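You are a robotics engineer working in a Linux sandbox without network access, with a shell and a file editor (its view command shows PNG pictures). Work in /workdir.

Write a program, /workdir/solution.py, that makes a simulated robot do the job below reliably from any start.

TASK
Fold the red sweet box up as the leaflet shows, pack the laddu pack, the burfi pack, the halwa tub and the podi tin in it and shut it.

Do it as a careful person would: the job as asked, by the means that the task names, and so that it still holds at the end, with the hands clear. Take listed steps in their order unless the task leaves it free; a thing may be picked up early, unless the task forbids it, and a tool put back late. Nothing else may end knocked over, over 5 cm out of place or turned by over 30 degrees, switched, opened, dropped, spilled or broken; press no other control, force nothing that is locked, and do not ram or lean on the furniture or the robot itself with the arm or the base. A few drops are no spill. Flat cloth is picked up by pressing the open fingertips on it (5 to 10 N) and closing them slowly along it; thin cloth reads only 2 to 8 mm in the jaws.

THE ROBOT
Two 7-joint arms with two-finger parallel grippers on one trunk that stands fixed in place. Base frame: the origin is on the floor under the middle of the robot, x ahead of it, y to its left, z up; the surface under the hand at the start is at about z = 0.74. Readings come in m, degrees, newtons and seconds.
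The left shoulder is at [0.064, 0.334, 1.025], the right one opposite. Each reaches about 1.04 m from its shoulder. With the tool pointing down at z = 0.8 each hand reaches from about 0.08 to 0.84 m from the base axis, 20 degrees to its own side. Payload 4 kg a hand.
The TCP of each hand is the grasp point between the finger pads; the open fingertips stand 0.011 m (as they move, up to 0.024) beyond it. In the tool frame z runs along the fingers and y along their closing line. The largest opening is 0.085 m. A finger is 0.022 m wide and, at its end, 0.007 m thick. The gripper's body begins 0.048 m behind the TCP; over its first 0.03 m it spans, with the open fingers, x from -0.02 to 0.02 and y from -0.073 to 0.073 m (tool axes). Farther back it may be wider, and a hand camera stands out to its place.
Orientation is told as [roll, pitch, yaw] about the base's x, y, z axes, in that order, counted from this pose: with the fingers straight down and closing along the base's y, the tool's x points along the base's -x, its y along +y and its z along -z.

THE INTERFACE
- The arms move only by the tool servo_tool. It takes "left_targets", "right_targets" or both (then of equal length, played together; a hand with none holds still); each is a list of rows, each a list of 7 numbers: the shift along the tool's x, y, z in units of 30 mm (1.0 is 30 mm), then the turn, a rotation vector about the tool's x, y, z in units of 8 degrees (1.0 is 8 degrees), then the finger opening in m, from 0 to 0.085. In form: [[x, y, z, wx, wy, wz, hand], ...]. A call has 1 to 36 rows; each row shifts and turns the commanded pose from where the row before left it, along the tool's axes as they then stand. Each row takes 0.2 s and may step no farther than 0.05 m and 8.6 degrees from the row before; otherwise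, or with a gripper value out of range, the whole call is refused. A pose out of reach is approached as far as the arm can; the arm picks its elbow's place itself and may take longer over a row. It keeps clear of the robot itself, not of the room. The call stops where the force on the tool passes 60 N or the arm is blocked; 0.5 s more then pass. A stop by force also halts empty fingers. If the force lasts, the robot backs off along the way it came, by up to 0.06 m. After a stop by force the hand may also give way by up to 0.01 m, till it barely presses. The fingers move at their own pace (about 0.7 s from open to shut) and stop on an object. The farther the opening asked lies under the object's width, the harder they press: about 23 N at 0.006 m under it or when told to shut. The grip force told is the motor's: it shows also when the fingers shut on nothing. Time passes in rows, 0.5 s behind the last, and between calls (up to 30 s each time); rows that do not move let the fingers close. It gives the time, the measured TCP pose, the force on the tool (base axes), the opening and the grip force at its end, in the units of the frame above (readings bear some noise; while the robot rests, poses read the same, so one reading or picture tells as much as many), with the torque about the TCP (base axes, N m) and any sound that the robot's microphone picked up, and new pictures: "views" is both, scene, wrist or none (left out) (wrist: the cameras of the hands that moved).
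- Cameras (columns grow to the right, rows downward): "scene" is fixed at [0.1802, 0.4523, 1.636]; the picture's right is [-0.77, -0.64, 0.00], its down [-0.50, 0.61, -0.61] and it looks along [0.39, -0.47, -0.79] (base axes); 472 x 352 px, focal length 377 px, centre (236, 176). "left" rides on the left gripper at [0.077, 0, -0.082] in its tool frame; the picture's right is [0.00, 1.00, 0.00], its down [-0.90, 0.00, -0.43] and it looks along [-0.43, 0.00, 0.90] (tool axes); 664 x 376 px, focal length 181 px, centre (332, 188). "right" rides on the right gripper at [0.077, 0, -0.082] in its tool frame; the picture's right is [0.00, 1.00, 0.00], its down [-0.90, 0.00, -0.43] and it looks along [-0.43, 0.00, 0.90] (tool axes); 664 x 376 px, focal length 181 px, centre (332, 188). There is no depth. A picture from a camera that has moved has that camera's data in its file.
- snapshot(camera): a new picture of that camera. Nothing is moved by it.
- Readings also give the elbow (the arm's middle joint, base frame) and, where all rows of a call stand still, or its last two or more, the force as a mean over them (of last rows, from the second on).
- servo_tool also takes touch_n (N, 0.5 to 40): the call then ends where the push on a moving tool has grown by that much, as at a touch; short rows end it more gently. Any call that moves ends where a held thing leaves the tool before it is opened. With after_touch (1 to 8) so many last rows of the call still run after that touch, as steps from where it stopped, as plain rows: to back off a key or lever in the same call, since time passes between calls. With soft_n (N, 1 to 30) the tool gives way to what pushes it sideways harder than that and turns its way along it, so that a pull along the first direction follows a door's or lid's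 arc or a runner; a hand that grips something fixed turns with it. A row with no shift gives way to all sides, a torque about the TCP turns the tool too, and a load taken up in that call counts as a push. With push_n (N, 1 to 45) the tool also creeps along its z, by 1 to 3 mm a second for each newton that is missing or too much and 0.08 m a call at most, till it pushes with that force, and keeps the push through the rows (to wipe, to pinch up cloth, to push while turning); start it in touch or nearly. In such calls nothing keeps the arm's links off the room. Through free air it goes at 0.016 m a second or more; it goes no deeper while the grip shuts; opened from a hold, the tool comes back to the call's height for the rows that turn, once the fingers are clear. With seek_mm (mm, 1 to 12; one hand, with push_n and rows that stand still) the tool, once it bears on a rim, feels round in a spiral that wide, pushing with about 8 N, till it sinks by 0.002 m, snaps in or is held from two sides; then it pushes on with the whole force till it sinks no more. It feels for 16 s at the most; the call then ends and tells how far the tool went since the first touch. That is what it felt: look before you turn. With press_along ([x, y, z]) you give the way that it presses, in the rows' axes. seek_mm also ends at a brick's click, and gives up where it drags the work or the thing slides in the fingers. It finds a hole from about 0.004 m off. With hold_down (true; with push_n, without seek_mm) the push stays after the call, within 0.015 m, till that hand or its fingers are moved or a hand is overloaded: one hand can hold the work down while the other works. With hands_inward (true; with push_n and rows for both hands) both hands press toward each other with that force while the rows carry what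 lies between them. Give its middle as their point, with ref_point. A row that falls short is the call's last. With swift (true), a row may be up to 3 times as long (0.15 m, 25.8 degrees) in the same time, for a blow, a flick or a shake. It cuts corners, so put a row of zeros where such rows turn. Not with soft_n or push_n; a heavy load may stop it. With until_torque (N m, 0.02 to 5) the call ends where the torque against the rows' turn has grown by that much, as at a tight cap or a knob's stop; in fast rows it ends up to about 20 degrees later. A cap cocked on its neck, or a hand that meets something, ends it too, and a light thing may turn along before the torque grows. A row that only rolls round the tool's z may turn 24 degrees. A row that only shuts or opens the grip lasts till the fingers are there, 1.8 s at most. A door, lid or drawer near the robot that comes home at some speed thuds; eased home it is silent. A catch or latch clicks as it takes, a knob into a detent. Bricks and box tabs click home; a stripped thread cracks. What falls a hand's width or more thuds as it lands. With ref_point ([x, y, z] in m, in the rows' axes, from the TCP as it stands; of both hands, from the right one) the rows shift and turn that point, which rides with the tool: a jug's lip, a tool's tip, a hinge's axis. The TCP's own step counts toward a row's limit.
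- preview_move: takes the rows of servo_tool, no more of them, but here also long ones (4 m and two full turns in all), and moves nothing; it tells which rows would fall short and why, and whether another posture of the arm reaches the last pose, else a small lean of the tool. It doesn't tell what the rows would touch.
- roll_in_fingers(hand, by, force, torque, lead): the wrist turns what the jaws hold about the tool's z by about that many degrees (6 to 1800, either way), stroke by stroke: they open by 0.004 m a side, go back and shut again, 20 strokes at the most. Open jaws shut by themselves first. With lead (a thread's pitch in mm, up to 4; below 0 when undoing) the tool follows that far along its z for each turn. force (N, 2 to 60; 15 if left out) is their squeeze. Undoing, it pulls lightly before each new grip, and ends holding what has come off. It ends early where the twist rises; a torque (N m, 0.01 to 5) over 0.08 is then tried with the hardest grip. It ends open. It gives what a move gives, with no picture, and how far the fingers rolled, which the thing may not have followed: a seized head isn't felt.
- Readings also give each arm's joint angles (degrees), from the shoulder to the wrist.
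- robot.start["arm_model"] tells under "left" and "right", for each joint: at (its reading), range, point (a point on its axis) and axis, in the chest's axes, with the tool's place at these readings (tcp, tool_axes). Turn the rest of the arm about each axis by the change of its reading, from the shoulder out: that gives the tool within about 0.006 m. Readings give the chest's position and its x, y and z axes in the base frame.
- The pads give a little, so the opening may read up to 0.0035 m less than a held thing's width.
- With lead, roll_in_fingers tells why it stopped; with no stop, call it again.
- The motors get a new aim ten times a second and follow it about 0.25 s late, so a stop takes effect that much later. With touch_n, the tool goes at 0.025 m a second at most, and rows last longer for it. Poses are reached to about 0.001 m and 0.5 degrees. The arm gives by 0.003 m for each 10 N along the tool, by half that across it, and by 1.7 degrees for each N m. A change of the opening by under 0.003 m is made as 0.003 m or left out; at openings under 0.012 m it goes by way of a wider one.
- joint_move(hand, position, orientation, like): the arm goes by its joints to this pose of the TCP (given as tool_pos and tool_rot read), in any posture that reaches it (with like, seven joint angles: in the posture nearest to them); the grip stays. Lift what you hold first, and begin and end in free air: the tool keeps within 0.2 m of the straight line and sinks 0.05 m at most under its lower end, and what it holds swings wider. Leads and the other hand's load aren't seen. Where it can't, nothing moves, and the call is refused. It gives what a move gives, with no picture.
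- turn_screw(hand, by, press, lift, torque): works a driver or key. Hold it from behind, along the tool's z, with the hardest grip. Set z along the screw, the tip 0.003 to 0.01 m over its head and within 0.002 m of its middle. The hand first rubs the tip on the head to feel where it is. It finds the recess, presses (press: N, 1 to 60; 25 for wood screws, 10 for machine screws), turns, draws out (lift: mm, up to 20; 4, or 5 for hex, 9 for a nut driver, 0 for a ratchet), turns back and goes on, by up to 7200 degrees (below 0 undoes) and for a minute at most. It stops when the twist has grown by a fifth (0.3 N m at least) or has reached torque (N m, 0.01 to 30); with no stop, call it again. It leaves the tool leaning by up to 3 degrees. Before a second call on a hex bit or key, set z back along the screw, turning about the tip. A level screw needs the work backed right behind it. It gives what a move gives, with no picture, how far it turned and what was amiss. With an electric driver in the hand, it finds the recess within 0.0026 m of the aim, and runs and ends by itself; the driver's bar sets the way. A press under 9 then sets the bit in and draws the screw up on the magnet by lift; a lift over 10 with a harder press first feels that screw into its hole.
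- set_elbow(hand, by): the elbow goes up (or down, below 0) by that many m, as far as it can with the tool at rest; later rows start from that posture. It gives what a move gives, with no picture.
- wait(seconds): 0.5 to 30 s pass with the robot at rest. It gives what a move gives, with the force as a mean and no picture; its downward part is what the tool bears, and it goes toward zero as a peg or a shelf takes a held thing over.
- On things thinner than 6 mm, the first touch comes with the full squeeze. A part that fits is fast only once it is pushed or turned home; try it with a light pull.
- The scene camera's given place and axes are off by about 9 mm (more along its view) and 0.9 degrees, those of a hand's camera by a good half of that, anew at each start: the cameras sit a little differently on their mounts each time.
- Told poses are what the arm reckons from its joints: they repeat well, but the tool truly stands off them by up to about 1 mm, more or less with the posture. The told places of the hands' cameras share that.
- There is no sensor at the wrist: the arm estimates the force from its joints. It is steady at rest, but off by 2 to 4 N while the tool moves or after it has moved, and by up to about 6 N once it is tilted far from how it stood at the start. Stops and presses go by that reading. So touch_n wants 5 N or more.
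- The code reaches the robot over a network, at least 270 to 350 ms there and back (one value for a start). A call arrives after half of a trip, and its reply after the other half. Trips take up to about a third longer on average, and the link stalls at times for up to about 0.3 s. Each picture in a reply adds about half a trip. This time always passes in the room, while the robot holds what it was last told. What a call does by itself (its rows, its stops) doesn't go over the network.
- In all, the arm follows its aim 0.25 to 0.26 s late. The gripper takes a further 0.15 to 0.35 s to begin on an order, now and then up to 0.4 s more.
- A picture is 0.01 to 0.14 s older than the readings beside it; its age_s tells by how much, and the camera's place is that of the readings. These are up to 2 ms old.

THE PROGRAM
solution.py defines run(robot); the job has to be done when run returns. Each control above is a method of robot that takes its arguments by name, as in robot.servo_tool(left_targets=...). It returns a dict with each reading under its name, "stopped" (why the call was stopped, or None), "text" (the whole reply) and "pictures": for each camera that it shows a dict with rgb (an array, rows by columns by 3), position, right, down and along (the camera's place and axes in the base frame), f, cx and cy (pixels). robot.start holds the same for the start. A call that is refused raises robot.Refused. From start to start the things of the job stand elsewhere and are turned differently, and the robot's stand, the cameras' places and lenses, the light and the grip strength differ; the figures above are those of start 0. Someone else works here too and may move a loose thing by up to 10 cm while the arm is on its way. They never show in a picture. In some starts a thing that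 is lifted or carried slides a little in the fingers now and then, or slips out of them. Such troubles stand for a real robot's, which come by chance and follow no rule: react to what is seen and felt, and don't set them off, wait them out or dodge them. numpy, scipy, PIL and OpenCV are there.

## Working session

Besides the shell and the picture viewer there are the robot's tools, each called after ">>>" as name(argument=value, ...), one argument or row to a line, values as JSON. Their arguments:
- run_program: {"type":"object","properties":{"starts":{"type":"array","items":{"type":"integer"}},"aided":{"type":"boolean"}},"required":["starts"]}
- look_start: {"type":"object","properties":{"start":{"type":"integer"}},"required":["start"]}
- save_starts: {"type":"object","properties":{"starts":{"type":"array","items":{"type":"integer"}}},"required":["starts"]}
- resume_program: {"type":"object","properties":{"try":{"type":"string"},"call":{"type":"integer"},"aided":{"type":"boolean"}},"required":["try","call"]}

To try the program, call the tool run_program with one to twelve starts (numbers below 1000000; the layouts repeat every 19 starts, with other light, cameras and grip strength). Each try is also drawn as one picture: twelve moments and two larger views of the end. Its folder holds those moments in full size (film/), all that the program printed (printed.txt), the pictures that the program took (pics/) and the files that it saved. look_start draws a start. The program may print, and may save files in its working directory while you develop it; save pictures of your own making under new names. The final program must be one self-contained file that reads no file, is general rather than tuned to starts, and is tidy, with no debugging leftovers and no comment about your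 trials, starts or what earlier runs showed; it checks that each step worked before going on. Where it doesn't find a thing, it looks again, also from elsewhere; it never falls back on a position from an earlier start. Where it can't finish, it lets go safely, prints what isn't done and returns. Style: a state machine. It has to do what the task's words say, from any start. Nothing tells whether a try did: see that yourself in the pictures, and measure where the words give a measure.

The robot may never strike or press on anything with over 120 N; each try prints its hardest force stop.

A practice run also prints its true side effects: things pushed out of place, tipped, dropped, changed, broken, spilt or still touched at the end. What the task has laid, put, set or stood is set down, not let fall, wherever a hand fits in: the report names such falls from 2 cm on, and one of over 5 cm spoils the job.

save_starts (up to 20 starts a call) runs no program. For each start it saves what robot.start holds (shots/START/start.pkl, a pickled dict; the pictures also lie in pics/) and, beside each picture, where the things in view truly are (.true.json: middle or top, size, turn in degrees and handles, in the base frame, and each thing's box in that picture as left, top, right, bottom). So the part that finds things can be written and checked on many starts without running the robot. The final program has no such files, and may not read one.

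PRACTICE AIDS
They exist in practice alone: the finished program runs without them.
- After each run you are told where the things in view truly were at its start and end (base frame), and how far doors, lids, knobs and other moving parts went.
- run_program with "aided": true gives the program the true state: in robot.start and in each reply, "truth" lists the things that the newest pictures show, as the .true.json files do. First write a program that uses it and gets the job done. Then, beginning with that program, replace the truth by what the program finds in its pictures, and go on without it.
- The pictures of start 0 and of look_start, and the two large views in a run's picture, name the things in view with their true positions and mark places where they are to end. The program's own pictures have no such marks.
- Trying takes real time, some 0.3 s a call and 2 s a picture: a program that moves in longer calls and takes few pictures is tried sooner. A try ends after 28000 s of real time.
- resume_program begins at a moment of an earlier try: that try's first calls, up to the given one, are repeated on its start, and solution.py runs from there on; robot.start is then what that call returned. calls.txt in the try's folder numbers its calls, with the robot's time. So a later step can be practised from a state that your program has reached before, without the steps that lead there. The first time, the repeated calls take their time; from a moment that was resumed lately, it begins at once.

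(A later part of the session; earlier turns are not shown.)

View /workdir/work/scenes.png

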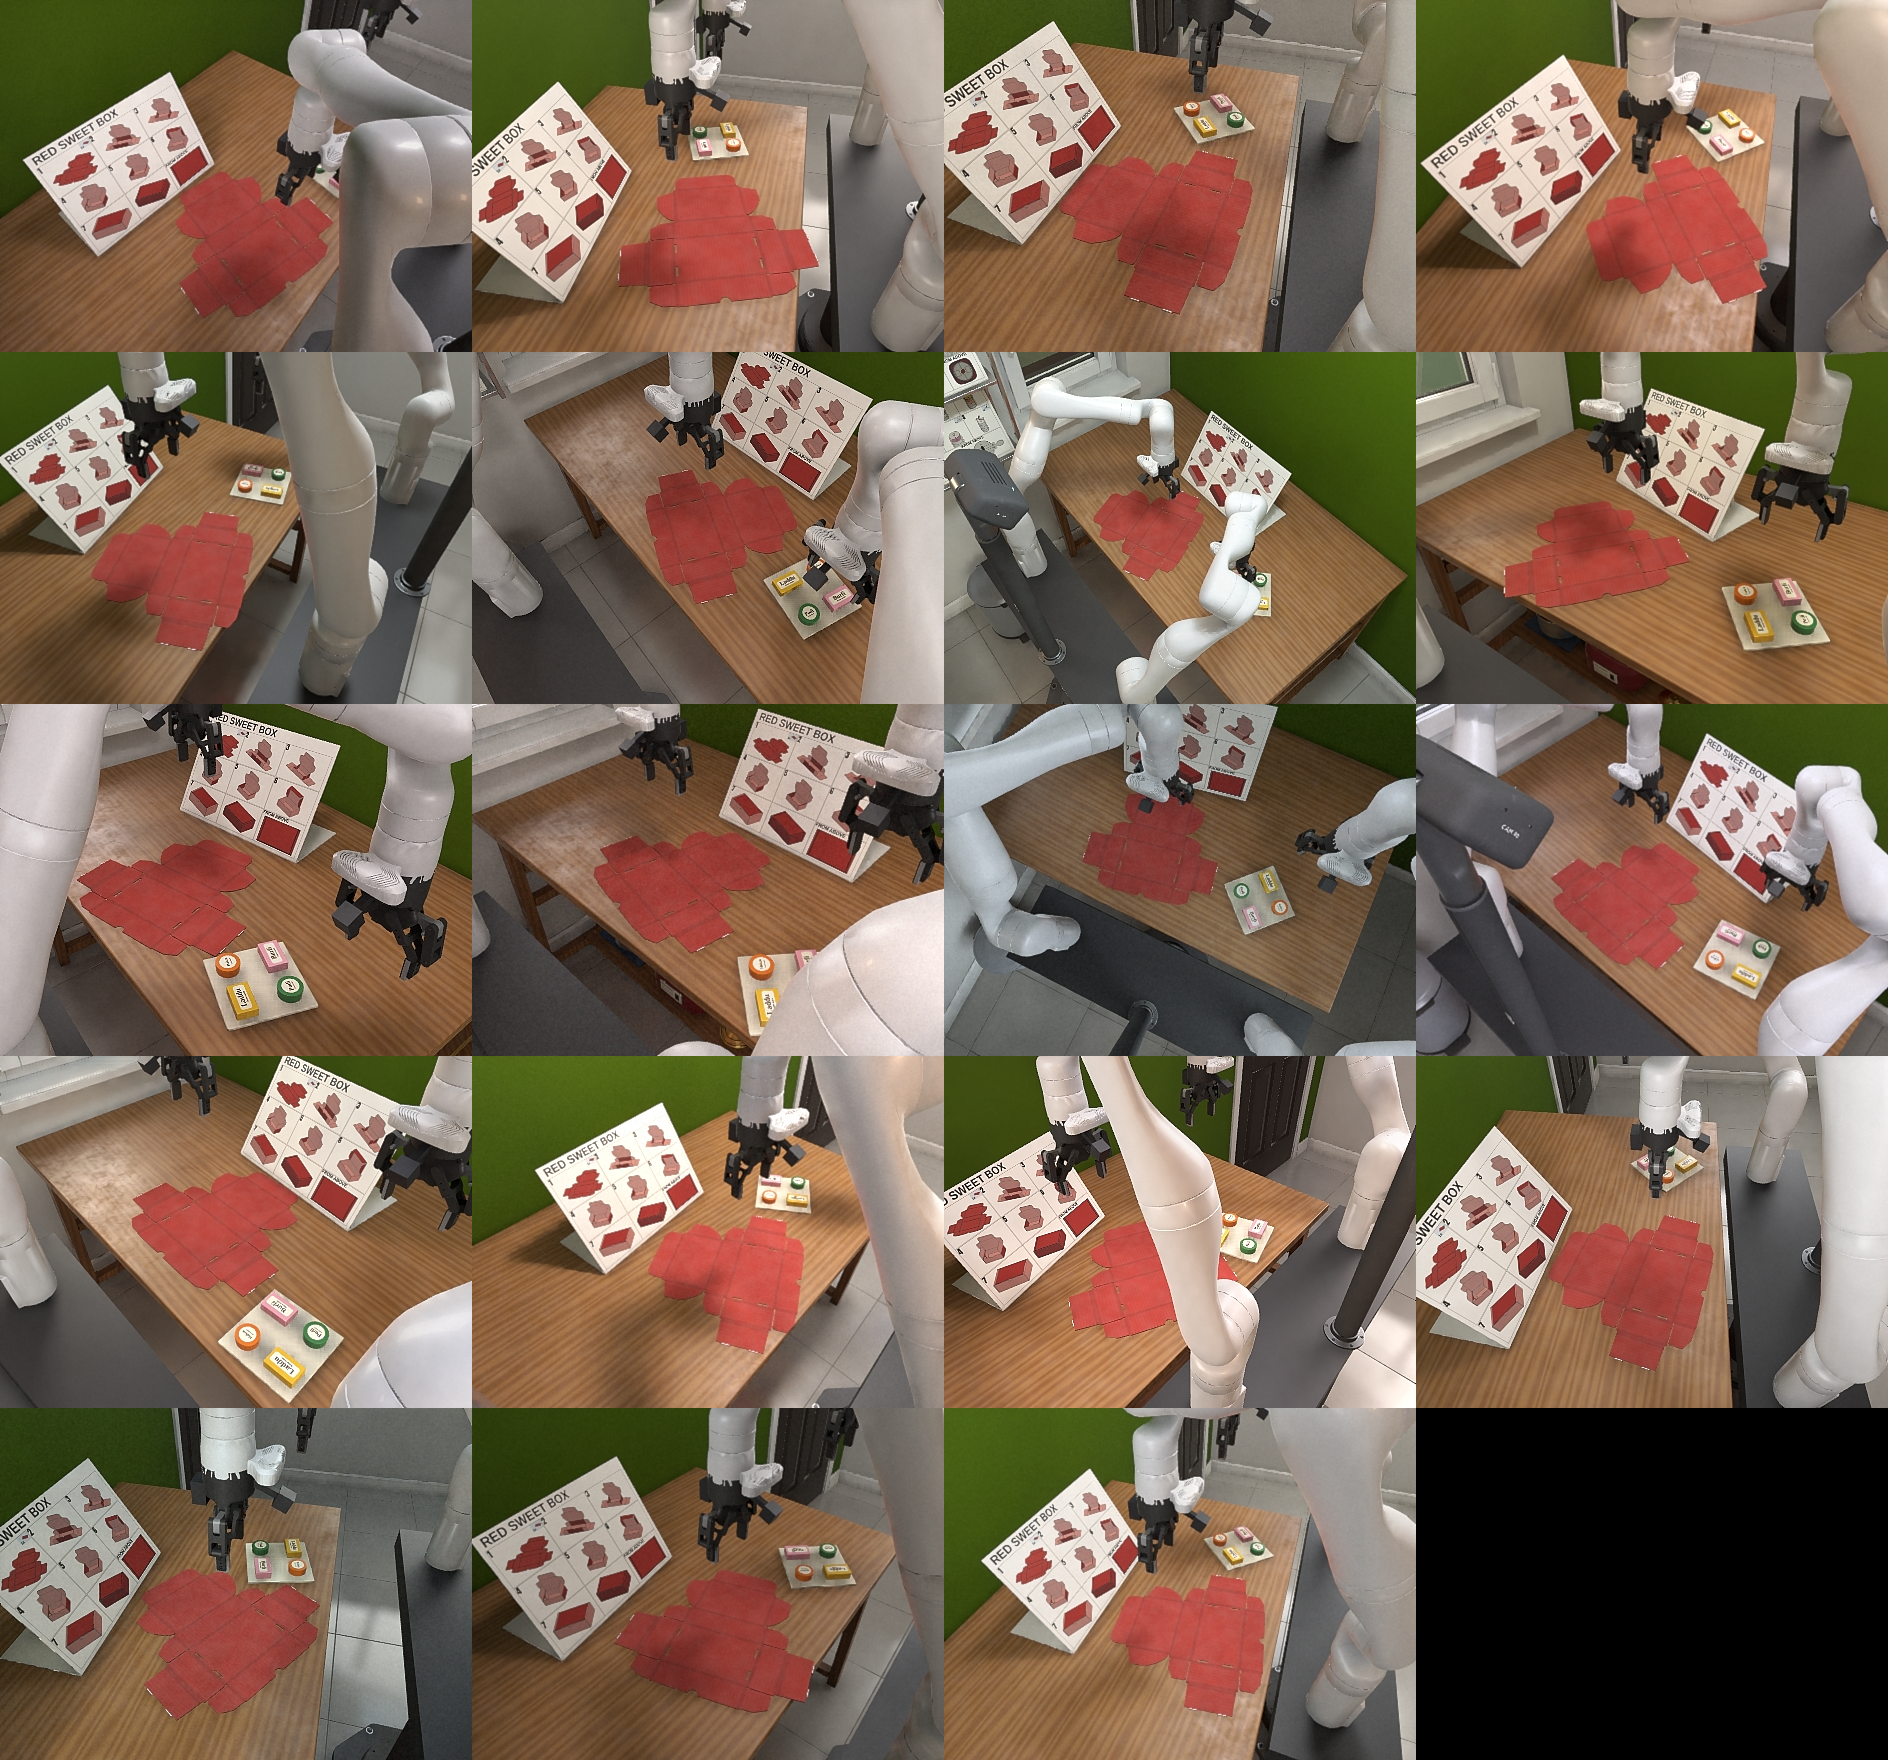

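View /workdir/work/lefts.png

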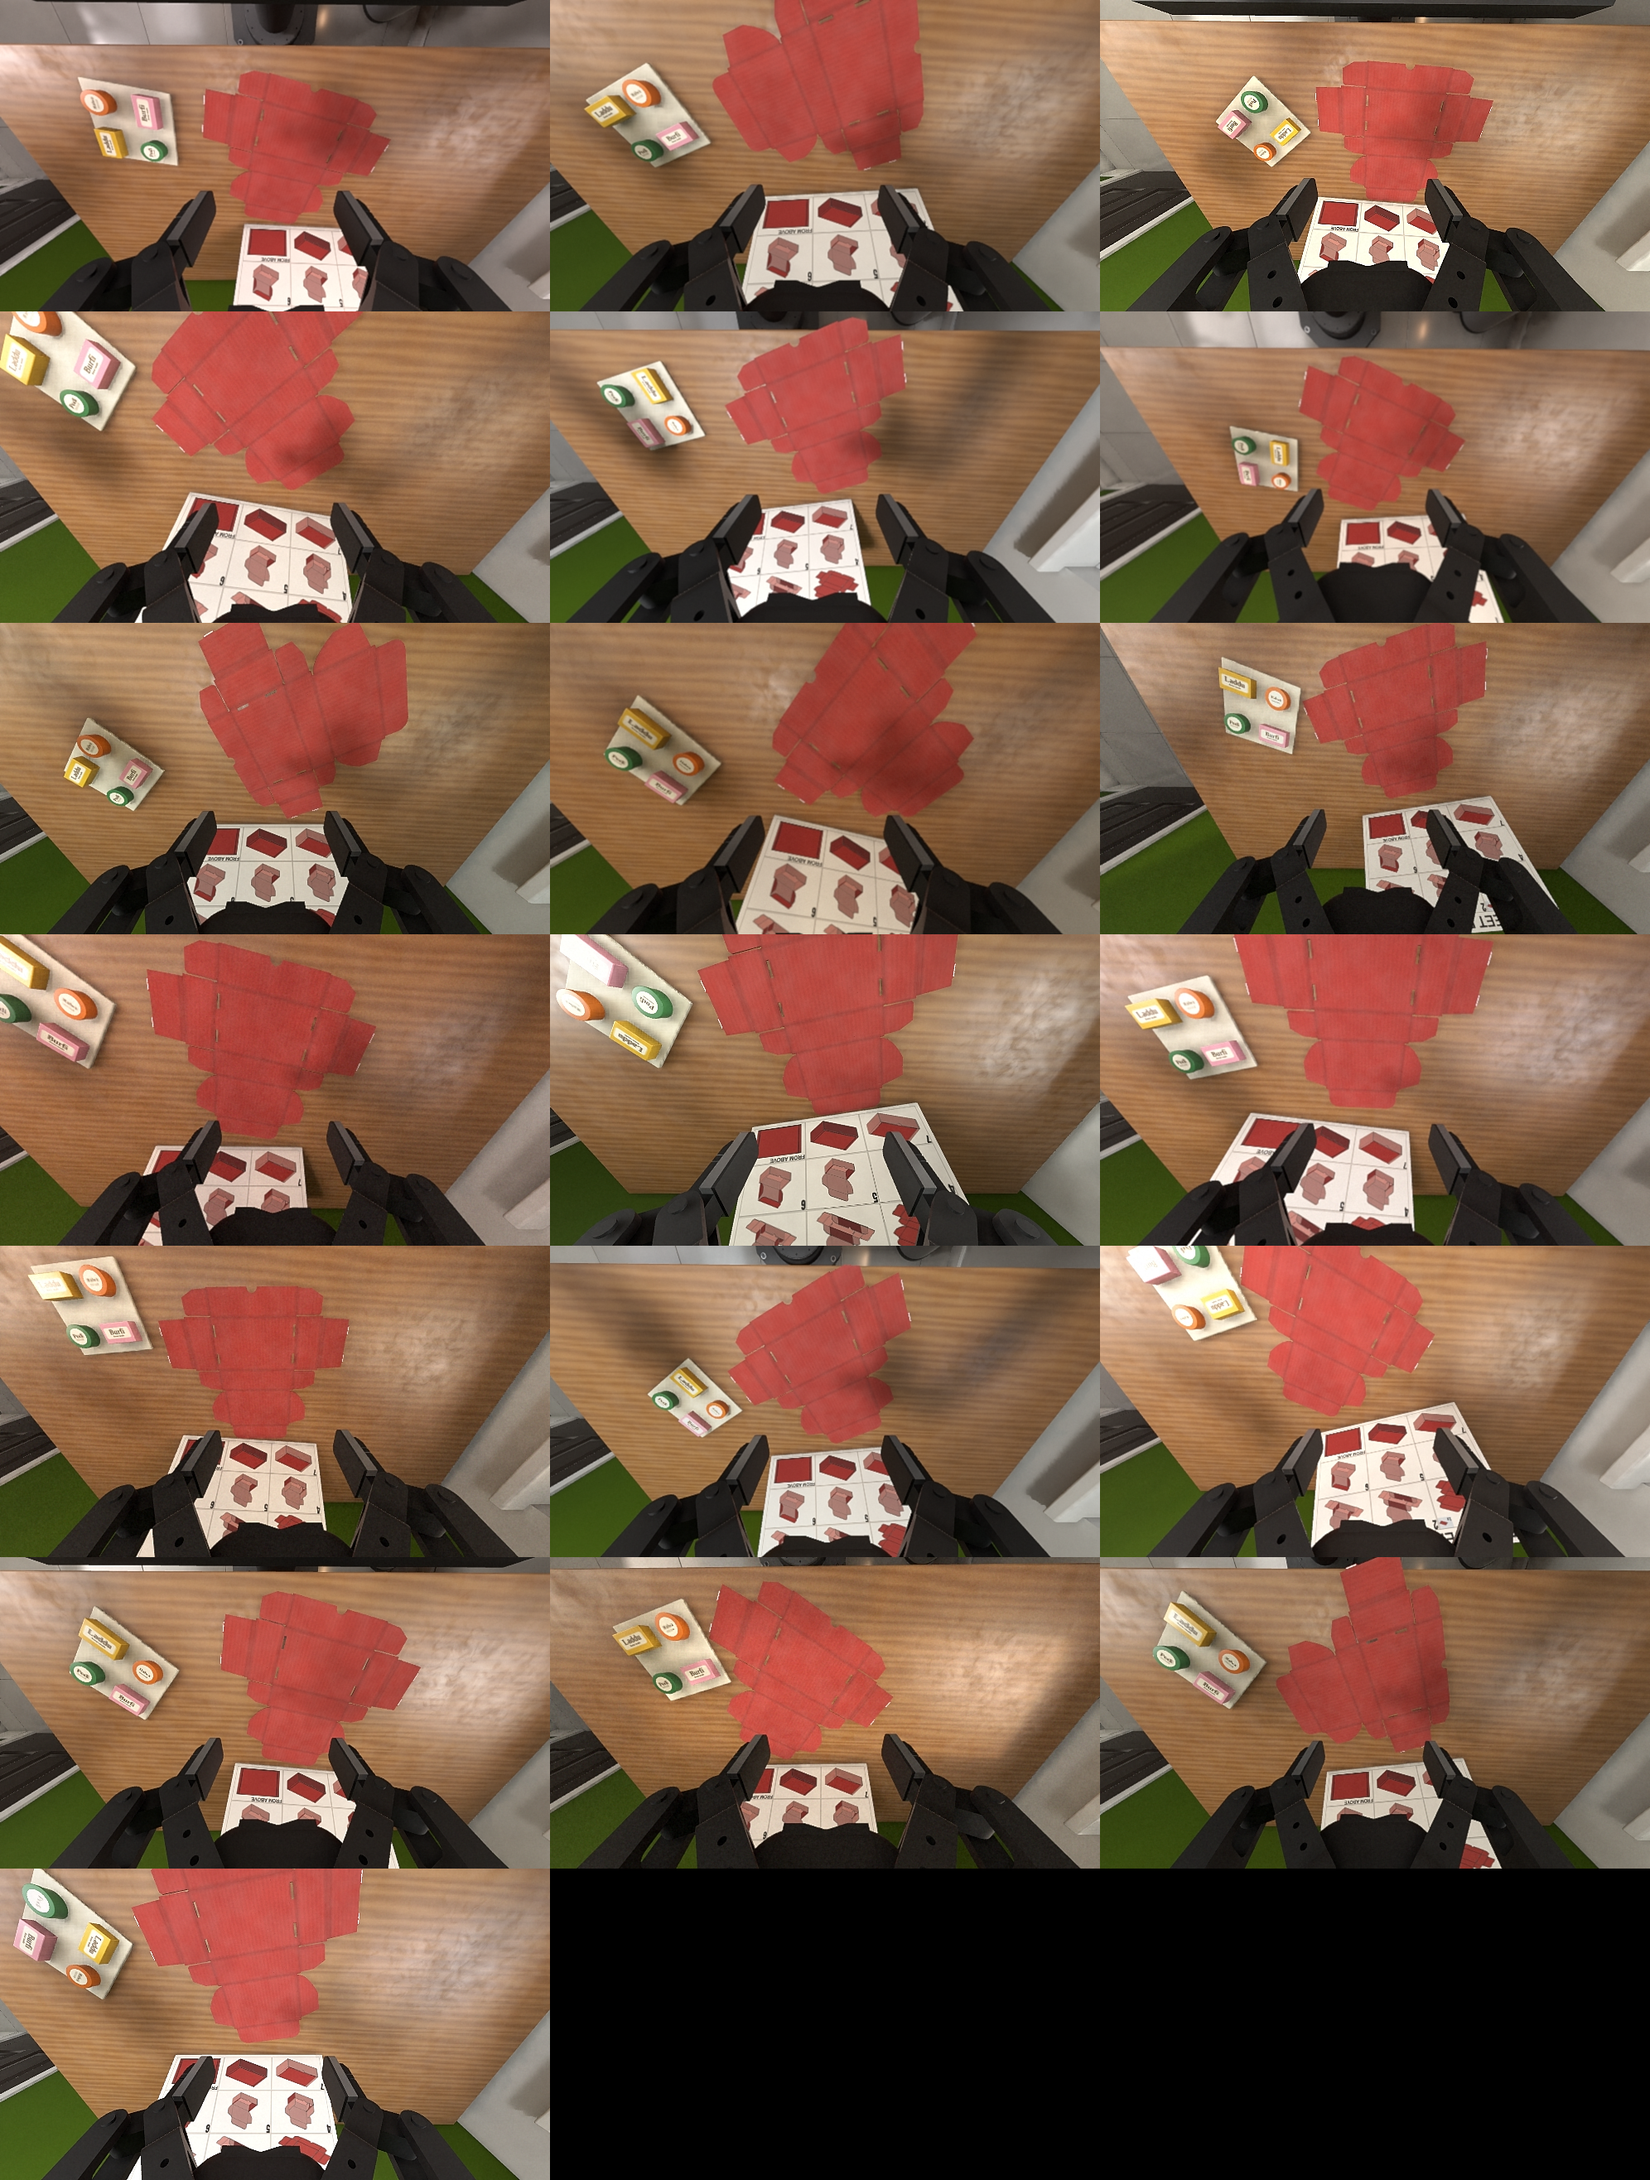

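```bash
mkdir -p /workdir/src && cd /workdir/src && cat > base0.py <<'EOF'
import math, json, pickle
import numpy as np
import cv2
from scipy.spatial.transform import Rotation as Rot

R0 = np.diag([-1.0, 1.0, -1.0])
def rpy2R(rpy): return Rot.from_euler('xyz', rpy, degrees=True).as_matrix() @ R0
def R2rpy(R): return Rot.from_matrix(R @ R0.T).as_euler('xyz', degrees=True)
def rot(axis, deg):
    a = np.array(axis, float); return Rot.from_rotvec(a / np.linalg.norm(a) * math.radians(deg)).as_matrix()
X, Y, Z = np.eye(3)

class Arms:
    def __init__(s, robot):
        s.robot = robot; s.last = robot.start
        s.grip = {h: min(0.085, robot.start[h + '_opening']) for h in ('left', 'right')}
    def pose(s, h):
        return np.array(s.last[h + '_tool_pos']), rpy2R(s.last[h + '_tool_rot'])
    def rows(s, h, way, step=0.045, turn=8.0):
        p, R = s.pose(h); out = []; g = s.grip[h]
        for w in way:
            p1 = p if w[0] is None else np.array(w[0], float); R1 = R if w[1] is None else w[1]
            if len(w) > 2 and w[2] is not None: g = w[2]
            rv = Rot.from_matrix(R.T @ R1).as_rotvec()
            n = max(1, math.ceil(np.linalg.norm(p1 - p) / step), math.ceil(math.degrees(np.linalg.norm(rv)) / turn))
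            d = (p1 - p) / n; dR = Rot.from_rotvec(rv / n).as_matrix()
            for i in range(n):
                out.append([*(R.T @ d / 0.03), *(np.degrees(rv / n) / 8), g]); R = R @ dR
            p = p1
        s.grip[h] = g
        return [[float(v) for v in r] for r in out]
    def go(s, h, way, step=0.045, turn=8.0, **kw):
        rows = s.rows(h, way, step, turn)
        while rows:
            k = dict(kw)
            if len(rows) > 36: k.pop('views', None)
            r = s.robot.servo_tool(**{h + '_targets': rows[:36]}, **k); rows = rows[36:]
            s.last = {**s.last, **r}
            if r['stopped']: print('stopped', r['stopped']); break
        return r
EOF
cat > t1.py <<'EOF'
def run(robot):
    A = Arms(robot)
    print(robot.start.get('truth'))
    # look at the leaflet
    R = rot(Y, -80) @ R0
    r = A.go('left', [([0.55, 0.17, 0.97], rot(Y,-60) @ rot(Z,0) @ R0)], views='both'); print(r['text'])
    r = A.go('left', [([0.62, 0.17, 0.93], rot(Y,-75) @ R0)], views='wrist'); print(r['text'])
    r = A.go('left', [([0.62, 0.07, 0.93], rot(Y,-75) @ R0)], views='wrist'); print(r['text'])
    r = A.go('left', [([0.62, 0.27, 0.93], rot(Y,-75) @ R0)], views='wrist'); print(r['text'])
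    r = A.go('left', [([0.45, 0.23, 0.93], rot(Y,25.5) @ R0)], views='wrist'); print(r['text'])
    print(r['truth'])
    r = A.go('left', [([0.50, 0.23, 0.88], rot(Y,25.5) @ R0)], views='wrist'); print(r['text'])
    r = A.go('left', [([0.42, 0.13, 0.80], rot(Y,25.5) @ R0)], views='wrist'); print(r['text'])
    r = A.go('left', [([0.42, 0.33, 0.80], rot(Y,25.5) @ R0)], views='wrist'); print(r['text'])
    r = A.go('left', [([0.57, 0.23, 0.80], rot(Y,25.5) @ R0)], views='wrist'); print(r['text'])
EOF
cat base0.py t1.py > ../solution.py
```

```text
(no output)
```

>>> run_program(
  starts=[12],
  aided=true,
)

```text
start 12: the program ran to its end; ended at 26 s after 9 calls; force stops 0; side effects: none; picture: runs/002_start12/film.png
truly, at the start (base frame, m): red sweet box middle [0.425, 0.23, 0.741], turned -90.0 degrees; laddu pack middle [0.313, -0.153, 0.758], turned 95.0 degrees; red sweet box inside top [0.429, 0.23, 0.743], turned -90.0 degrees; burfi pack middle [0.396, -0.062, 0.758], turned 95.0 degrees; halwa tub middle [0.306, -0.067, 0.758], turned 95.0 degrees; podi tin middle [0.403, -0.149, 0.758], turned 95.0 degrees; red sweet box back wall middle [0.511, 0.23, 0.741], turned to -0.0 degrees (shut 90.0, open 0.0); red sweet box left back ear middle [0.509, 0.351, 0.741], turned to 0.0 degrees (shut 90.0, open 0.0); red sweet box left outer wall middle [0.424, 0.356, 0.741], turned to -0.0 degrees (shut 90.0, open 0.0); red sweet box left wall top middle [0.424, 0.386, 0.741], turned to 0.0 degrees (shut 90.0, open 0.0); red sweet box front wall middle [0.338, 0.229, 0.741], turned to 0.0 degrees (shut 90.0, open 0.0); red sweet box lid middle [0.596, 0.23, 0.741], turned to -0.0 degrees (shut 90.0, open 0.0); red sweet box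 left lid wing middle [0.597, 0.337, 0.741], turned to 0.0 degrees (shut 90.0, open 0.0); red sweet box left inner wall middle [0.424, 0.417, 0.741], turned to 0.0 degrees (shut 90.0, open 0.0); red sweet box left front ear middle [0.339, 0.35, 0.741], turned to -0.0 degrees (shut 90.0, open 0.0); red sweet box right back ear middle [0.51, 0.109, 0.741], turned to 0.0 degrees (shut 90.0, open 0.0)
truly, at the end (base frame, m): red sweet box middle [0.425, 0.23, 0.741], turned -90.0 degrees; laddu pack middle [0.313, -0.153, 0.758], turned 95.0 degrees; red sweet box inside top [0.429, 0.23, 0.743], turned -90.0 degrees; burfi pack middle [0.396, -0.062, 0.758], turned 95.0 degrees; halwa tub middle [0.306, -0.067, 0.758], turned 95.0 degrees; podi tin middle [0.403, -0.149, 0.758], turned 95.0 degrees; red sweet box lid middle [0.596, 0.23, 0.741], turned to -0.0 degrees (shut 90.0, open 0.0); red sweet box back wall middle [0.511, 0.23, 0.741], turned to -0.0 degrees (shut 90.0, open 0.0); red sweet box tuck flap middle [0.677, 0.23, 0.741], turned to -0.0 degrees (shut 90.0, open 0.0); red sweet box right lid wing middle [0.598, 0.123, 0.741], turned to 0.0 degrees (shut 90.0, open 0.0); red sweet box left lid wing middle [0.597, 0.337, 0.741], turned to 0.0 degrees (shut 90.0, open 0.0); red sweet box right back ear middle [0.51, 0.109, 0.741], turned to 0.0 degrees (shut 90.0, open 0.0); red sweet box left back ear middle [0.509, 0.351, 0.741], turned to 0.0 degrees (shut 90.0, open 0.0); red sweet box right outer wall middle [0.425, 0.104, 0.741], turned to -0.0 degrees (shut 90.0, open 0.0); red sweet box left outer wall middle [0.424, 0.356, 0.741], turned to -0.0 degrees (shut 90.0, open 0.0); red sweet box right wall top middle [0.425, 0.073, 0.741], turned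 to 0.0 degrees (shut 90.0, open 0.0)
truly, parts that move: red sweet box back wall turns from 90 (shut) to 0 (open) degrees: -0 at the start, -0 to -0 on the way, -0 at the end; red sweet box left back ear turns from 90 (shut) to 0 (open) degrees: 0 at the start, 0 to 0 on the way, 0 at the end; red sweet box left outer wall turns from 90 (shut) to 0 (open) degrees: -0 at the start, -0 to -0 on the way, -0 at the end; red sweet box left wall top turns from 90 (shut) to 0 (open) degrees: 0 at the start, 0 to 0 on the way, 0 at the end; red sweet box front wall turns from 90 (shut) to 0 (open) degrees: 0 at the start, 0 to 0 on the way, 0 at the end; red sweet box lid turns from 90 (shut) to 0 (open) degrees: -0 at the start, -0 to -0 on the way, -0 at the end; red sweet box left lid wing turns from 90 (shut) to 0 (open) degrees: 0 at the start, 0 to 0 on the way, 0 at the end; red sweet box left inner wall turns from 90 (shut) to 0 (open) degrees: 0 at the start, 0 to 0 on the way, 0 at the end
.1, 145.0]
right_elbow: [0.2529, -0.3829, 1.395]
left joints allow a turn about the tool's z of: [180.0, -210.0]
chest position: [0.0001, -0.0001, 1.0248]
chest axes: [[1.0, 0.0, 0.0], [0.0, 1.0, 0.0], [0.0, 0.0, 1.0]]
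clock: 20.2
left_tool_pos: [0.4197, 0.1292, 0.7993]
left_tool_rot: [0.1, 25.5, 0.4]
left_ft_force: [-1.1, 1.5, 1.1]
left_ft_torque: [-0.12, -0.2, 0.08]
left_opening: 0.0853
left_finger_force: 0.2
left_joint angles: [48.5, 56.2, 47.8, 89.0, 138.6, -81.6, 11.3]
left_elbow: [0.299, 0.071, 1.2549]
right_tool_pos: [0.5056, -0.1996, 1.0493]
right_tool_rot: [0.0, 0.0, 0.0]
right_ft_force: [0.5, 0.9, 0.4]
right_ft_torque: [-0.23, -0.02, -0.1]
right_opening: 0.0853
right_finger_force: 0.2
right_joint angles: [-13.3, 29.1, -49.3, 77.5, 21.8, 83.1, 145.0]
right_elbow: [0.2529, -0.3829, 1.395]
left joints allow a turn about the tool's z of: [190.0, -200.0]
chest position: [0.0001, -0.0001, 1.0248]
chest axes: [[1.0, 0.0, 0.0], [0.0, 1.0, 0.0], [0.0, 0.0, 1.0]]
clock: 23.1
left_tool_pos: [0.4204, 0.3297, 0.8]
left_tool_rot: [-0.3, 25.5, -0.2]
left_ft_force: [-2.8, 0.6, -1.1]
left_ft_torque: [0.01, -0.46, -0.01]
left_opening: 0.0853
left_finger_force: 0.2
left_joint angles: [30.1, 54.5, 51.5, 97.6, 145.9, -75.0, 34.6]
left_elbow: [0.3631, 0.1639, 1.265]
right_tool_pos: [0.5056, -0.1997, 1.0493]
right_tool_rot: [0.0, 0.0, 0.0]
right_ft_force: [0.4, 1.5, 1.3]
right_ft_torque: [-0.37, -0.03, -0.11]
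right_opening: 0.0853
right_finger_force: 0.0
right_joint angles: [-13.3, 29.1, -49.3, 77.6, 21.8, 83.0, 145.0]
right_elbow: [0.2529, -0.3829, 1.395]
left joints allow a turn about the tool's z of: [170.0, -240.0]
chest position: [0.0001, -0.0001, 1.0248]
chest axes: [[1.0, 0.0, 0.0], [0.0, 1.0, 0.0], [0.0, 0.0, 1.0]]
clock: 25.7
left_tool_pos: [0.5704, 0.2302, 0.8]
left_tool_rot: [0.0, 25.5, -0.1]
left_ft_force: [0.0, 2.3, 1.1]
left_ft_torque: [-0.23, -0.15, -0.05]
left_opening: 0.0853
left_finger_force: 0.2
left_joint angles: [26.5, 67.7, 48.0, 56.4, 139.8, -96.9, 13.5]
left_elbow: [0.4129, 0.162, 1.1799]
right_tool_pos: [0.5056, -0.1996, 1.0493]
right_tool_rot: [0.0, 0.0, 0.0]
right_ft_force: [-0.4, 1.0, 0.8]
right_ft_torque: [-0.29, -0.15, -0.1]
right_opening: 0.0853
right_finger_force: 0.0
right_joint angles: [-13.3, 29.1, -49.3, 77.6, 21.8, 83.1, 145.0]
right_elbow: [0.2529, -0.3829, 1.395]
left joints allow a turn about the tool's z of: [180.0, -200.0]
chest position: [0.0001, -0.0001, 1.0248]
chest axes: [[1.0, 0.0, 0.0], [0.0, 1.0, 0.0], [0.0, 0.0, 1.0]]
```

```bash
cd /workdir/runs/002_start12 && ls . pics film && cat calls.txt && head -c 9000 printed.txt
```

```text
.:
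calls.txt
film
film.png
pics
printed.txt
solution.py

film:
00_0s.png
01_0s.png
02_3s.png
03_3s.png
04_10s.png
05_10s.png
06_16s.png
07_16s.png
08_23s.png
09_23s.png
10_26s.png
11_26s.png

pics:
000_left.json
000_left.png
000_right.json
000_right.png
000_scene.json
000_scene.png
001_left.json
001_left.png
001_scene.json
001_scene.png
002_left.json
002_left.png
003_left.json
003_left.png
004_left.json
004_left.png
006_left.json
006_left.png
008_left.json
008_left.png
009_left.json
009_left.png
010_left.json
010_left.png
012_left.json
012_left.png
1 3.4 s servo_tool
2 5.2 s servo_tool
3 7.6 s servo_tool
4 10.3 s servo_tool
5 16.2 s servo_tool
6 18.4 s servo_tool
7 20.2 s servo_tool
8 23.1 s servo_tool
9 25.7 s servo_tool
[{'name': 'red sweet box', 'centre': [0.425, 0.23, 0.741], 'size': [0.196, 0.118, 0.003], 'yaw': -90.0, 'tilt': 0, 'foot_top_z': [0.74, 0.743]}, {'name': 'laddu pack', 'centre': [0.313, -0.153, 0.758], 'size': [0.064, 0.04, 0.02], 'yaw': 95.0, 'tilt': 0, 'foot_top_z': [0.748, 0.768]}, {'name': 'red sweet box inside', 'top': [0.429, 0.23, 0.743], 'size': [0.152, 0.091], 'yaw': -90.0}, {'name': 'burfi pack', 'centre': [0.396, -0.062, 0.758], 'size': [0.064, 0.04, 0.02], 'yaw': 95.0, 'tilt': 0, 'foot_top_z': [0.748, 0.768]}, {'name': 'halwa tub', 'centre': [0.306, -0.067, 0.758], 'size': [0.048, 0.048, 0.021], 'yaw': 95.0, 'tilt': 0, 'foot_top_z': [0.748, 0.769]}, {'name': 'podi tin', 'centre': [0.403, -0.149, 0.758], 'size': [0.048, 0.048, 0.021], 'yaw': 95.0, 'tilt': 0, 'foot_top_z': [0.748, 0.769]}, {'name': 'red sweet box back wall', 'centre': [0.511, 0.23, 0.741], 'moves': 'turns', 'axis': [0.0, -1.0, 0.0], 'pivot': [0.484, 0.23, 0.741], 'now': -0.0, 'shut_open': [90.0, 0.0]}, {'name': 'red sweet box left back ear', 'centre': [0.509, 0.351, 0.741], 'handles':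 [[0.505, 0.372, 0.741]], 'moves': 'turns', 'axis': [1.0, 0.0, 0.0], 'pivot': [0.512, 0.325, 0.741], 'now': 0.0, 'shut_open': [90.0, 0.0]}, {'name': 'red sweet box left outer wall', 'centre': [0.424, 0.356, 0.741], 'moves': 'turns', 'axis': [1.0, 0.0, 0.0], 'pivot': [0.424, 0.328, 0.741], 'now': -0.0, 'shut_open': [90.0, 0.0]}, {'name': 'red sweet box left wall top', 'centre': [0.424, 0.386, 0.741], 'moves': 'turns', 'axis': [1.0, 0.0, 0.0], 'pivot': [0.424, 0.383, 0.741], 'now': 0.0, 'shut_open': [90.0, 0.0]}, {'name': 'red sweet box front wall', 'centre': [0.338, 0.229, 0.741], 'moves': 'turns', 'axis': [0.0, 1.0, 0.0], 'pivot': [0.366, 0.229, 0.741], 'now': 0.0, 'shut_open': [90.0, 0.0]}, {'name': 'red sweet box lid', 'centre': [0.596, 0.23, 0.741], 'moves': 'turns', 'axis': [0.0, -1.0, 0.0], 'pivot': [0.539, 0.23, 0.741], 'now': -0.0, 'shut_open': [90.0, 0.0]}, {'name': 'red sweet box left lid wing', 'centre': [0.597, 0.337, 0.741], 'handles': [[0.61, 0.355, 0.741]], 'moves': 'turns', 'axis': [1.0, 0.0, 0.0], 'pivot': [0.594, 0.317, 0.741], 'now': 0.0, 'shut_open': [90.0, 0.0]}, {'name': 'red sweet box left inner wall', 'centre': [0.424, 0.417, 0.741], 'handles': [[0.424, 0.436, 0.741]], 'moves': 'turns', 'axis': [1.0, 0.0, 0.0], 'pivot': [0.424, 0.39, 0.741], 'now': 0.0, 'shut_open': [90.0, 0.0]}, {'name': 'red sweet box left front ear', 'centre': [0.339, 0.35, 0.741], 'handles': [[0.343, 0.371, 0.741]], 'moves': 'turns', 'axis': [1.0, 0.0, 0.0], 'pivot': [0.337, 0.324, 0.741], 'now': -0.0, 'shut_open': [90.0, 0.0]}, {'name': 'red sweet box right back ear', 'centre': [0.51, 0.109, 0.741], 'handles': [[0.506, 0.088, 0.741]], 'moves': 'turns', 'axis': [-1.0, 0.0, 0.0], 'pivot': [0.512, 0.135, 0.741], 'now': 0.0, 'shut_open': [90.0, 0.0]}]
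clock: 3.4
left_tool_pos: [0.5494, 0.1696, 0.9702]
left_tool_rot: [-0.3, -59.9, 0.2]
left_ft_force: [-1.9, 1.8, -3.0]
left_ft_torque: [-0.18, -0.42, -0.06]
left_opening: 0.0853
left_finger_force: 0.1
left_joint angles: [4.9, 27.6, -40.1, 135.2, 124.3, 57.5, 33.3]
left_elbow: [0.251, 0.321, 1.4]
right_tool_pos: [0.5055, -0.1996, 1.0493]
right_tool_rot: [0.0, 0.0, 0.0]
right_ft_force: [1.1, -0.2, 0.9]
right_ft_torque: [-0.01, 0.15, -0.03]
right_opening: 0.0853
right_finger_force: 0.2
right_joint angles: [-13.3, 29.1, -49.3, 77.6, 21.8, 83.0, 145.0]
right_elbow: [0.2529, -0.3829, 1.395]
left joints allow a turn about the tool's z of: [200.0, -240.0]
chest position: [0.0001, -0.0001, 1.0248]
chest axes: [[1.0, 0.0, 0.0], [0.0, 1.0, 0.0], [0.0, 0.0, 1.0]]
clock: 5.2
left_tool_pos: [0.6201, 0.1703, 0.9299]
left_tool_rot: [0.6, -75.1, -0.4]
left_ft_force: [-0.9, -1.1, -1.4]
left_ft_torque: [0.0, 0.03, 0.24]
left_opening: 0.0853
left_finger_force: 0.1
left_joint angles: [19.1, 46.6, -16.7, 132.9, 146.8, 80.0, 11.6]
left_elbow: [0.349, 0.2361, 1.315]
right_tool_pos: [0.5056, -0.1997, 1.0493]
right_tool_rot: [0.0, 0.0, 0.0]
right_ft_force: [-1.8, -1.0, -0.4]
right_ft_torque: [0.07, -0.23, -0.04]
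right_opening: 0.0853
right_finger_force: 0.1
right_joint angles: [-13.3, 29.1, -49.3, 77.6, 21.8, 83.0, 145.0]
right_elbow: [0.2529, -0.3829, 1.395]
left joints allow a turn about the tool's z of: [230.0, -270.0]
chest position: [0.0001, -0.0001, 1.0248]
chest axes: [[1.0, -0.0001, 0.0], [0.0001, 1.0, 0.0], [0.0, 0.0, 1.0]]
clock: 7.6
left_tool_pos: [0.6212, 0.0712, 0.9299]
left_tool_rot: [0.5, -75.1, -0.3]
left_ft_force: [-1.6, 1.3, -2.8]
left_ft_torque: [0.01, -0.2, -0.13]
left_opening: 0.0853
left_finger_force: 0.0
left_joint angles: [30.3, 48.5, -20.0, 121.2, 132.8, 77.4, 19.6]
left_elbow: [0.334, 0.1759, 1.305]
right_tool_pos: [0.5055, -0.1996, 1.0494]
right_tool_rot: [0.0, 0.0, 0.0]
right_ft_force: [-1.1, 0.5, -0.4]
right_ft_torque: [-0.14, -0.12, -0.08]
right_opening: 0.0853
right_finger_force: 0.0
right_joint angles: [-13.3, 29.1, -49.3, 77.6, 21.8, 83.1, 145.0]
right_elbow: [0.2529, -0.3829, 1.395]
left joints allow a turn about the tool's z of: [240.0, -250.0]
chest position: [0.0001, -0.0001, 1.0248]
chest axes: [[1.0, 0.0, 0.0], [0.0, 1.0, 0.0], [0.0, 0.0, 1.0]]
clock: 10.3
left_tool_pos: [0.6203, 0.2689, 0.9288]
left_tool_rot: [0.4, -75.0, -0.7]
left_ft_force: [-1.0, -0.8, -1.9]
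left_ft_torque: [0.03, -0.05, 0.32]
left_opening: 0.0853
left_finger_force: 0.1
left_joint angles: [4.7, 46.0, -10.7, 140.1, 166.5, 82.1, 6.5]
left_elbow: [0.3611, 0.3111, 1.3179]
right_tool_pos: [0.5056, -0.1996, 1.0493]
right_tool_rot: [0.0, 0.0, 0.0]
right_ft_force: [1.0, 0.3, -0.7]
right_ft_torque: [-0.13, 0.15, -0.06]
right_opening: 0.0853
right_finger_force: 0.0
right_joint angles: [-13.3, 29.1, -49.3, 77.6, 21.8, 83.1, 145.0]
right_elbow: [0.2529, -0.3829, 1.395]
left joints allow a turn about the tool's z of: [200.0, -280.0]
chest position: [0.0001, -0.0001, 1.0248]
chest axes: [[1.0, 0.0, 0.0], [0.0, 1.0, 0.0], [0.0, 0.0, 1.0]]
clock: 16.2
left_tool_pos: [0.4498, 0.2297, 0.9306]
left_tool_rot: [-0.3, 25.7, -0.1]
left_ft_force: [-1.2, 2.4, 0.2]
left_ft_torque: [-0.31, -0.25, 0.14]
left_opening: 0.0853
left_finger_force: 0.1
left_joint angles: [39.3, 45.8, 53.6, 82.0, 150.0, -95.8, 17.3]
left_elbow: [0.3011, 0.1431, 1.315]
right_tool_pos: [0.5056, -0.1996, 1.0493]
right_tool_rot: [0.0, 0.0, 0.0]
right_ft_force: [-0.2, 1.1, 1.1]
right_ft_torque: [-0.26, -0.07, -0.07]
right_opening: 0.0853
right_finger_force: 0.1
right_joint angles: [-13.3, 29.1, -49.3, 77.6, 21.8, 83.1, 145.0]
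right_elbow: [0.2529, -0.3829, 1.395]
left joints allow a turn about the tool's z of: [180.0, -210.0]
chest position: [0.0001, -0.0001, 1.0248]
chest axes: [[1.0, 0.0, 0.0], [0.0, 1.0, 0.0], [0.0, 0.0, 1.0]]
[{'name': 'red sweet box', 'centre': [0.425, 0.23, 0.741], 'size': [0.196, 0.118, 0.003], 'yaw': -90.0, 'tilt': 0, 'foot_top_z': [0.74, 0.743]}, {'name': 'laddu pack', 'centre': [0.313, -0.153, 0.758], 'size': [0.064, 0.04, 0.02], 'yaw': 95.0, 'tilt': 0, 'foot_top_z': [0.748, 0.768]}, {'name': 'red sweet box inside', 'top': [0.429, 0.23, 0.743], 'size': [0.152, 0.091], 'yaw': -90.0}, {'name': 'burfi pack', 'centre': [0.396, -0.062, 0.758], 'size': [0.064, 0.04, 0.02], 'yaw': 95.0, 'tilt': 0, 'foot_top_z': [0.748, 0.768]}, {'name': 'halwa tub', 'centre': [0.306, -0.067, 0.758], 'size': [0.048, 0.048, 0.021], 'yaw': 95.0, 'tilt': 0, 'foot_top_z': [0.748, 0.769]}, {'name': 'podi tin', 'centre': [0.403, -0.149, 0.758], 'size': [0.048, 0.048, 0.021], 'yaw': 95.0, 'tilt': 0, 'foot_top_z': [0.748, 0.769]}, {'name': 'red sweet box back wall', 'centre': [0.511, 0.23, 0.741], 'moves': 'turns', 'axis': [0.0, -1.0, 0.0], 'pivot': [0.484, 0.23, 0.741], 'now': -0.0, 'shut_open': [90.0, 0.0]}, {'name': 'red sweet box front wall', 'centre': [0.338, 0.229, 0.741], 'moves': 'turns', 'axis': [0.0, 1.0, 0.0], 'pivot': [0.366, 0.229, 0.741], 'now': 0.0, 'shut_open': [90.0, 0.0]}, {'name': 'red sweet box right outer wall', 'centre': [0.425, 0.104, 0.741], 'moves': 'turns', 'axis': [-1.0, 0.0, 0.0], 'pivot': [0.425, 0.131, 0.741], 'now': -0.0, 'shut_open': [90.0, 0.0]}, {'name': 'red sweet box left outer wall', 'centre': [0.424, 0.356, 0.741], 'moves': 'turns', 'axis': [1.0, 0.0, 0.0], 'pivot': [0.424, 0.328, 0.741], 'now': -0.0, 'shut_open': [90.0, 0.0]}, {'name': 'red sweet box right back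 ear', 'centre': [0.51, 0.109, 0.741], 'handles': [[0.506, 0.088, 0.741]], 'moves': 'turns', 'axis': [-1.0, 0.0, 0.0], 'pivot': [0.512, 0.135, 0.741], 'now': 0.0, 'shut_open': [90.0, 0.0]}, {'name': 'red sweet box left back ear', 'centre': [0.509, 0.351, 0.741], 'handles': [[0.505, 0.372, 0.741]], 'moves': 'turns', 'axis': [1.0, 0.0, 0.0], 'pivot': [0.512, 0.325, 0.741], 'now': 0.0, 'shut_open': [90.0, 0.0]}, {'name': 'red sweet box lid', 'centre': [0.596, 0.23, 0.741], 'moves': 'turns', 'axis': [0.0, -1.0, 0.0], 'pivot': [0.539, 0.23, 0.741], 'now': -0.0, 'shut_open': [90.0, 0.0]}, {'name': 'red sweet box right wall top', 'centre': [0.425, 0.073, 0.741], 'moves': 'turns', 'axis': [-1.0, 0.0, 0.0], 'pivot': [0.425, 0.076
```

View /workdir/runs/002_start12/film.png

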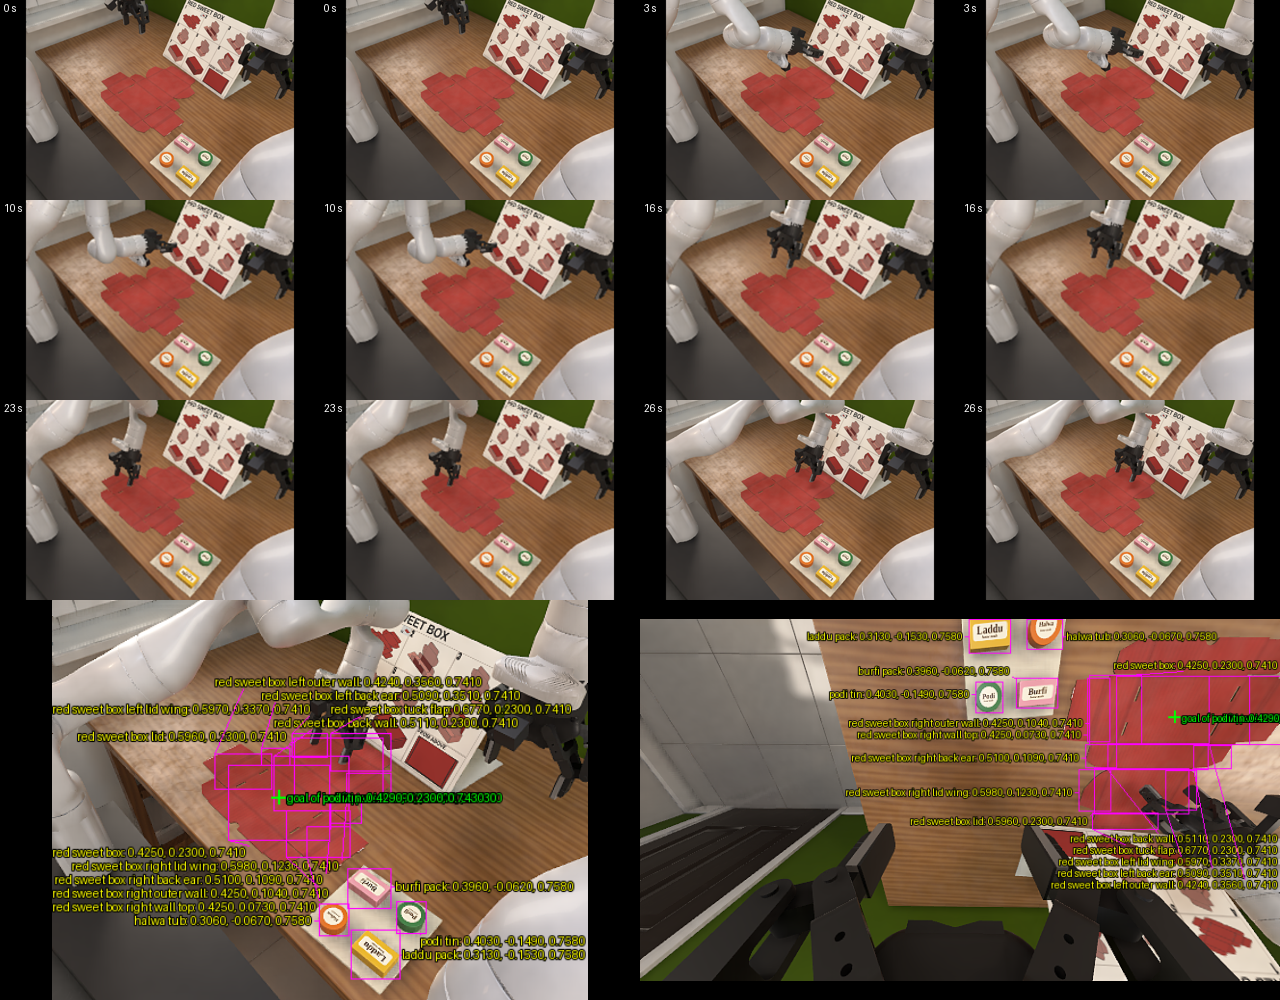

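```bash
cd /workdir/runs/002_start12/pics && python3 -c "
from PIL import Image
ims=[Image.open(f).rotate(180) for f in ['001_left.png','002_left.png','003_left.png','004_left.png']]
W,H=ims[0].size
M=Image.new('RGB',(W*2,H*2))
for i,im in enumerate(ims): M.paste(im,((i%2)*W,(i//2)*H))
M.resize((W*3,H*3),Image.LANCZOS).save('/workdir/work/leaf.png')
"
```

```text
(no output)
```

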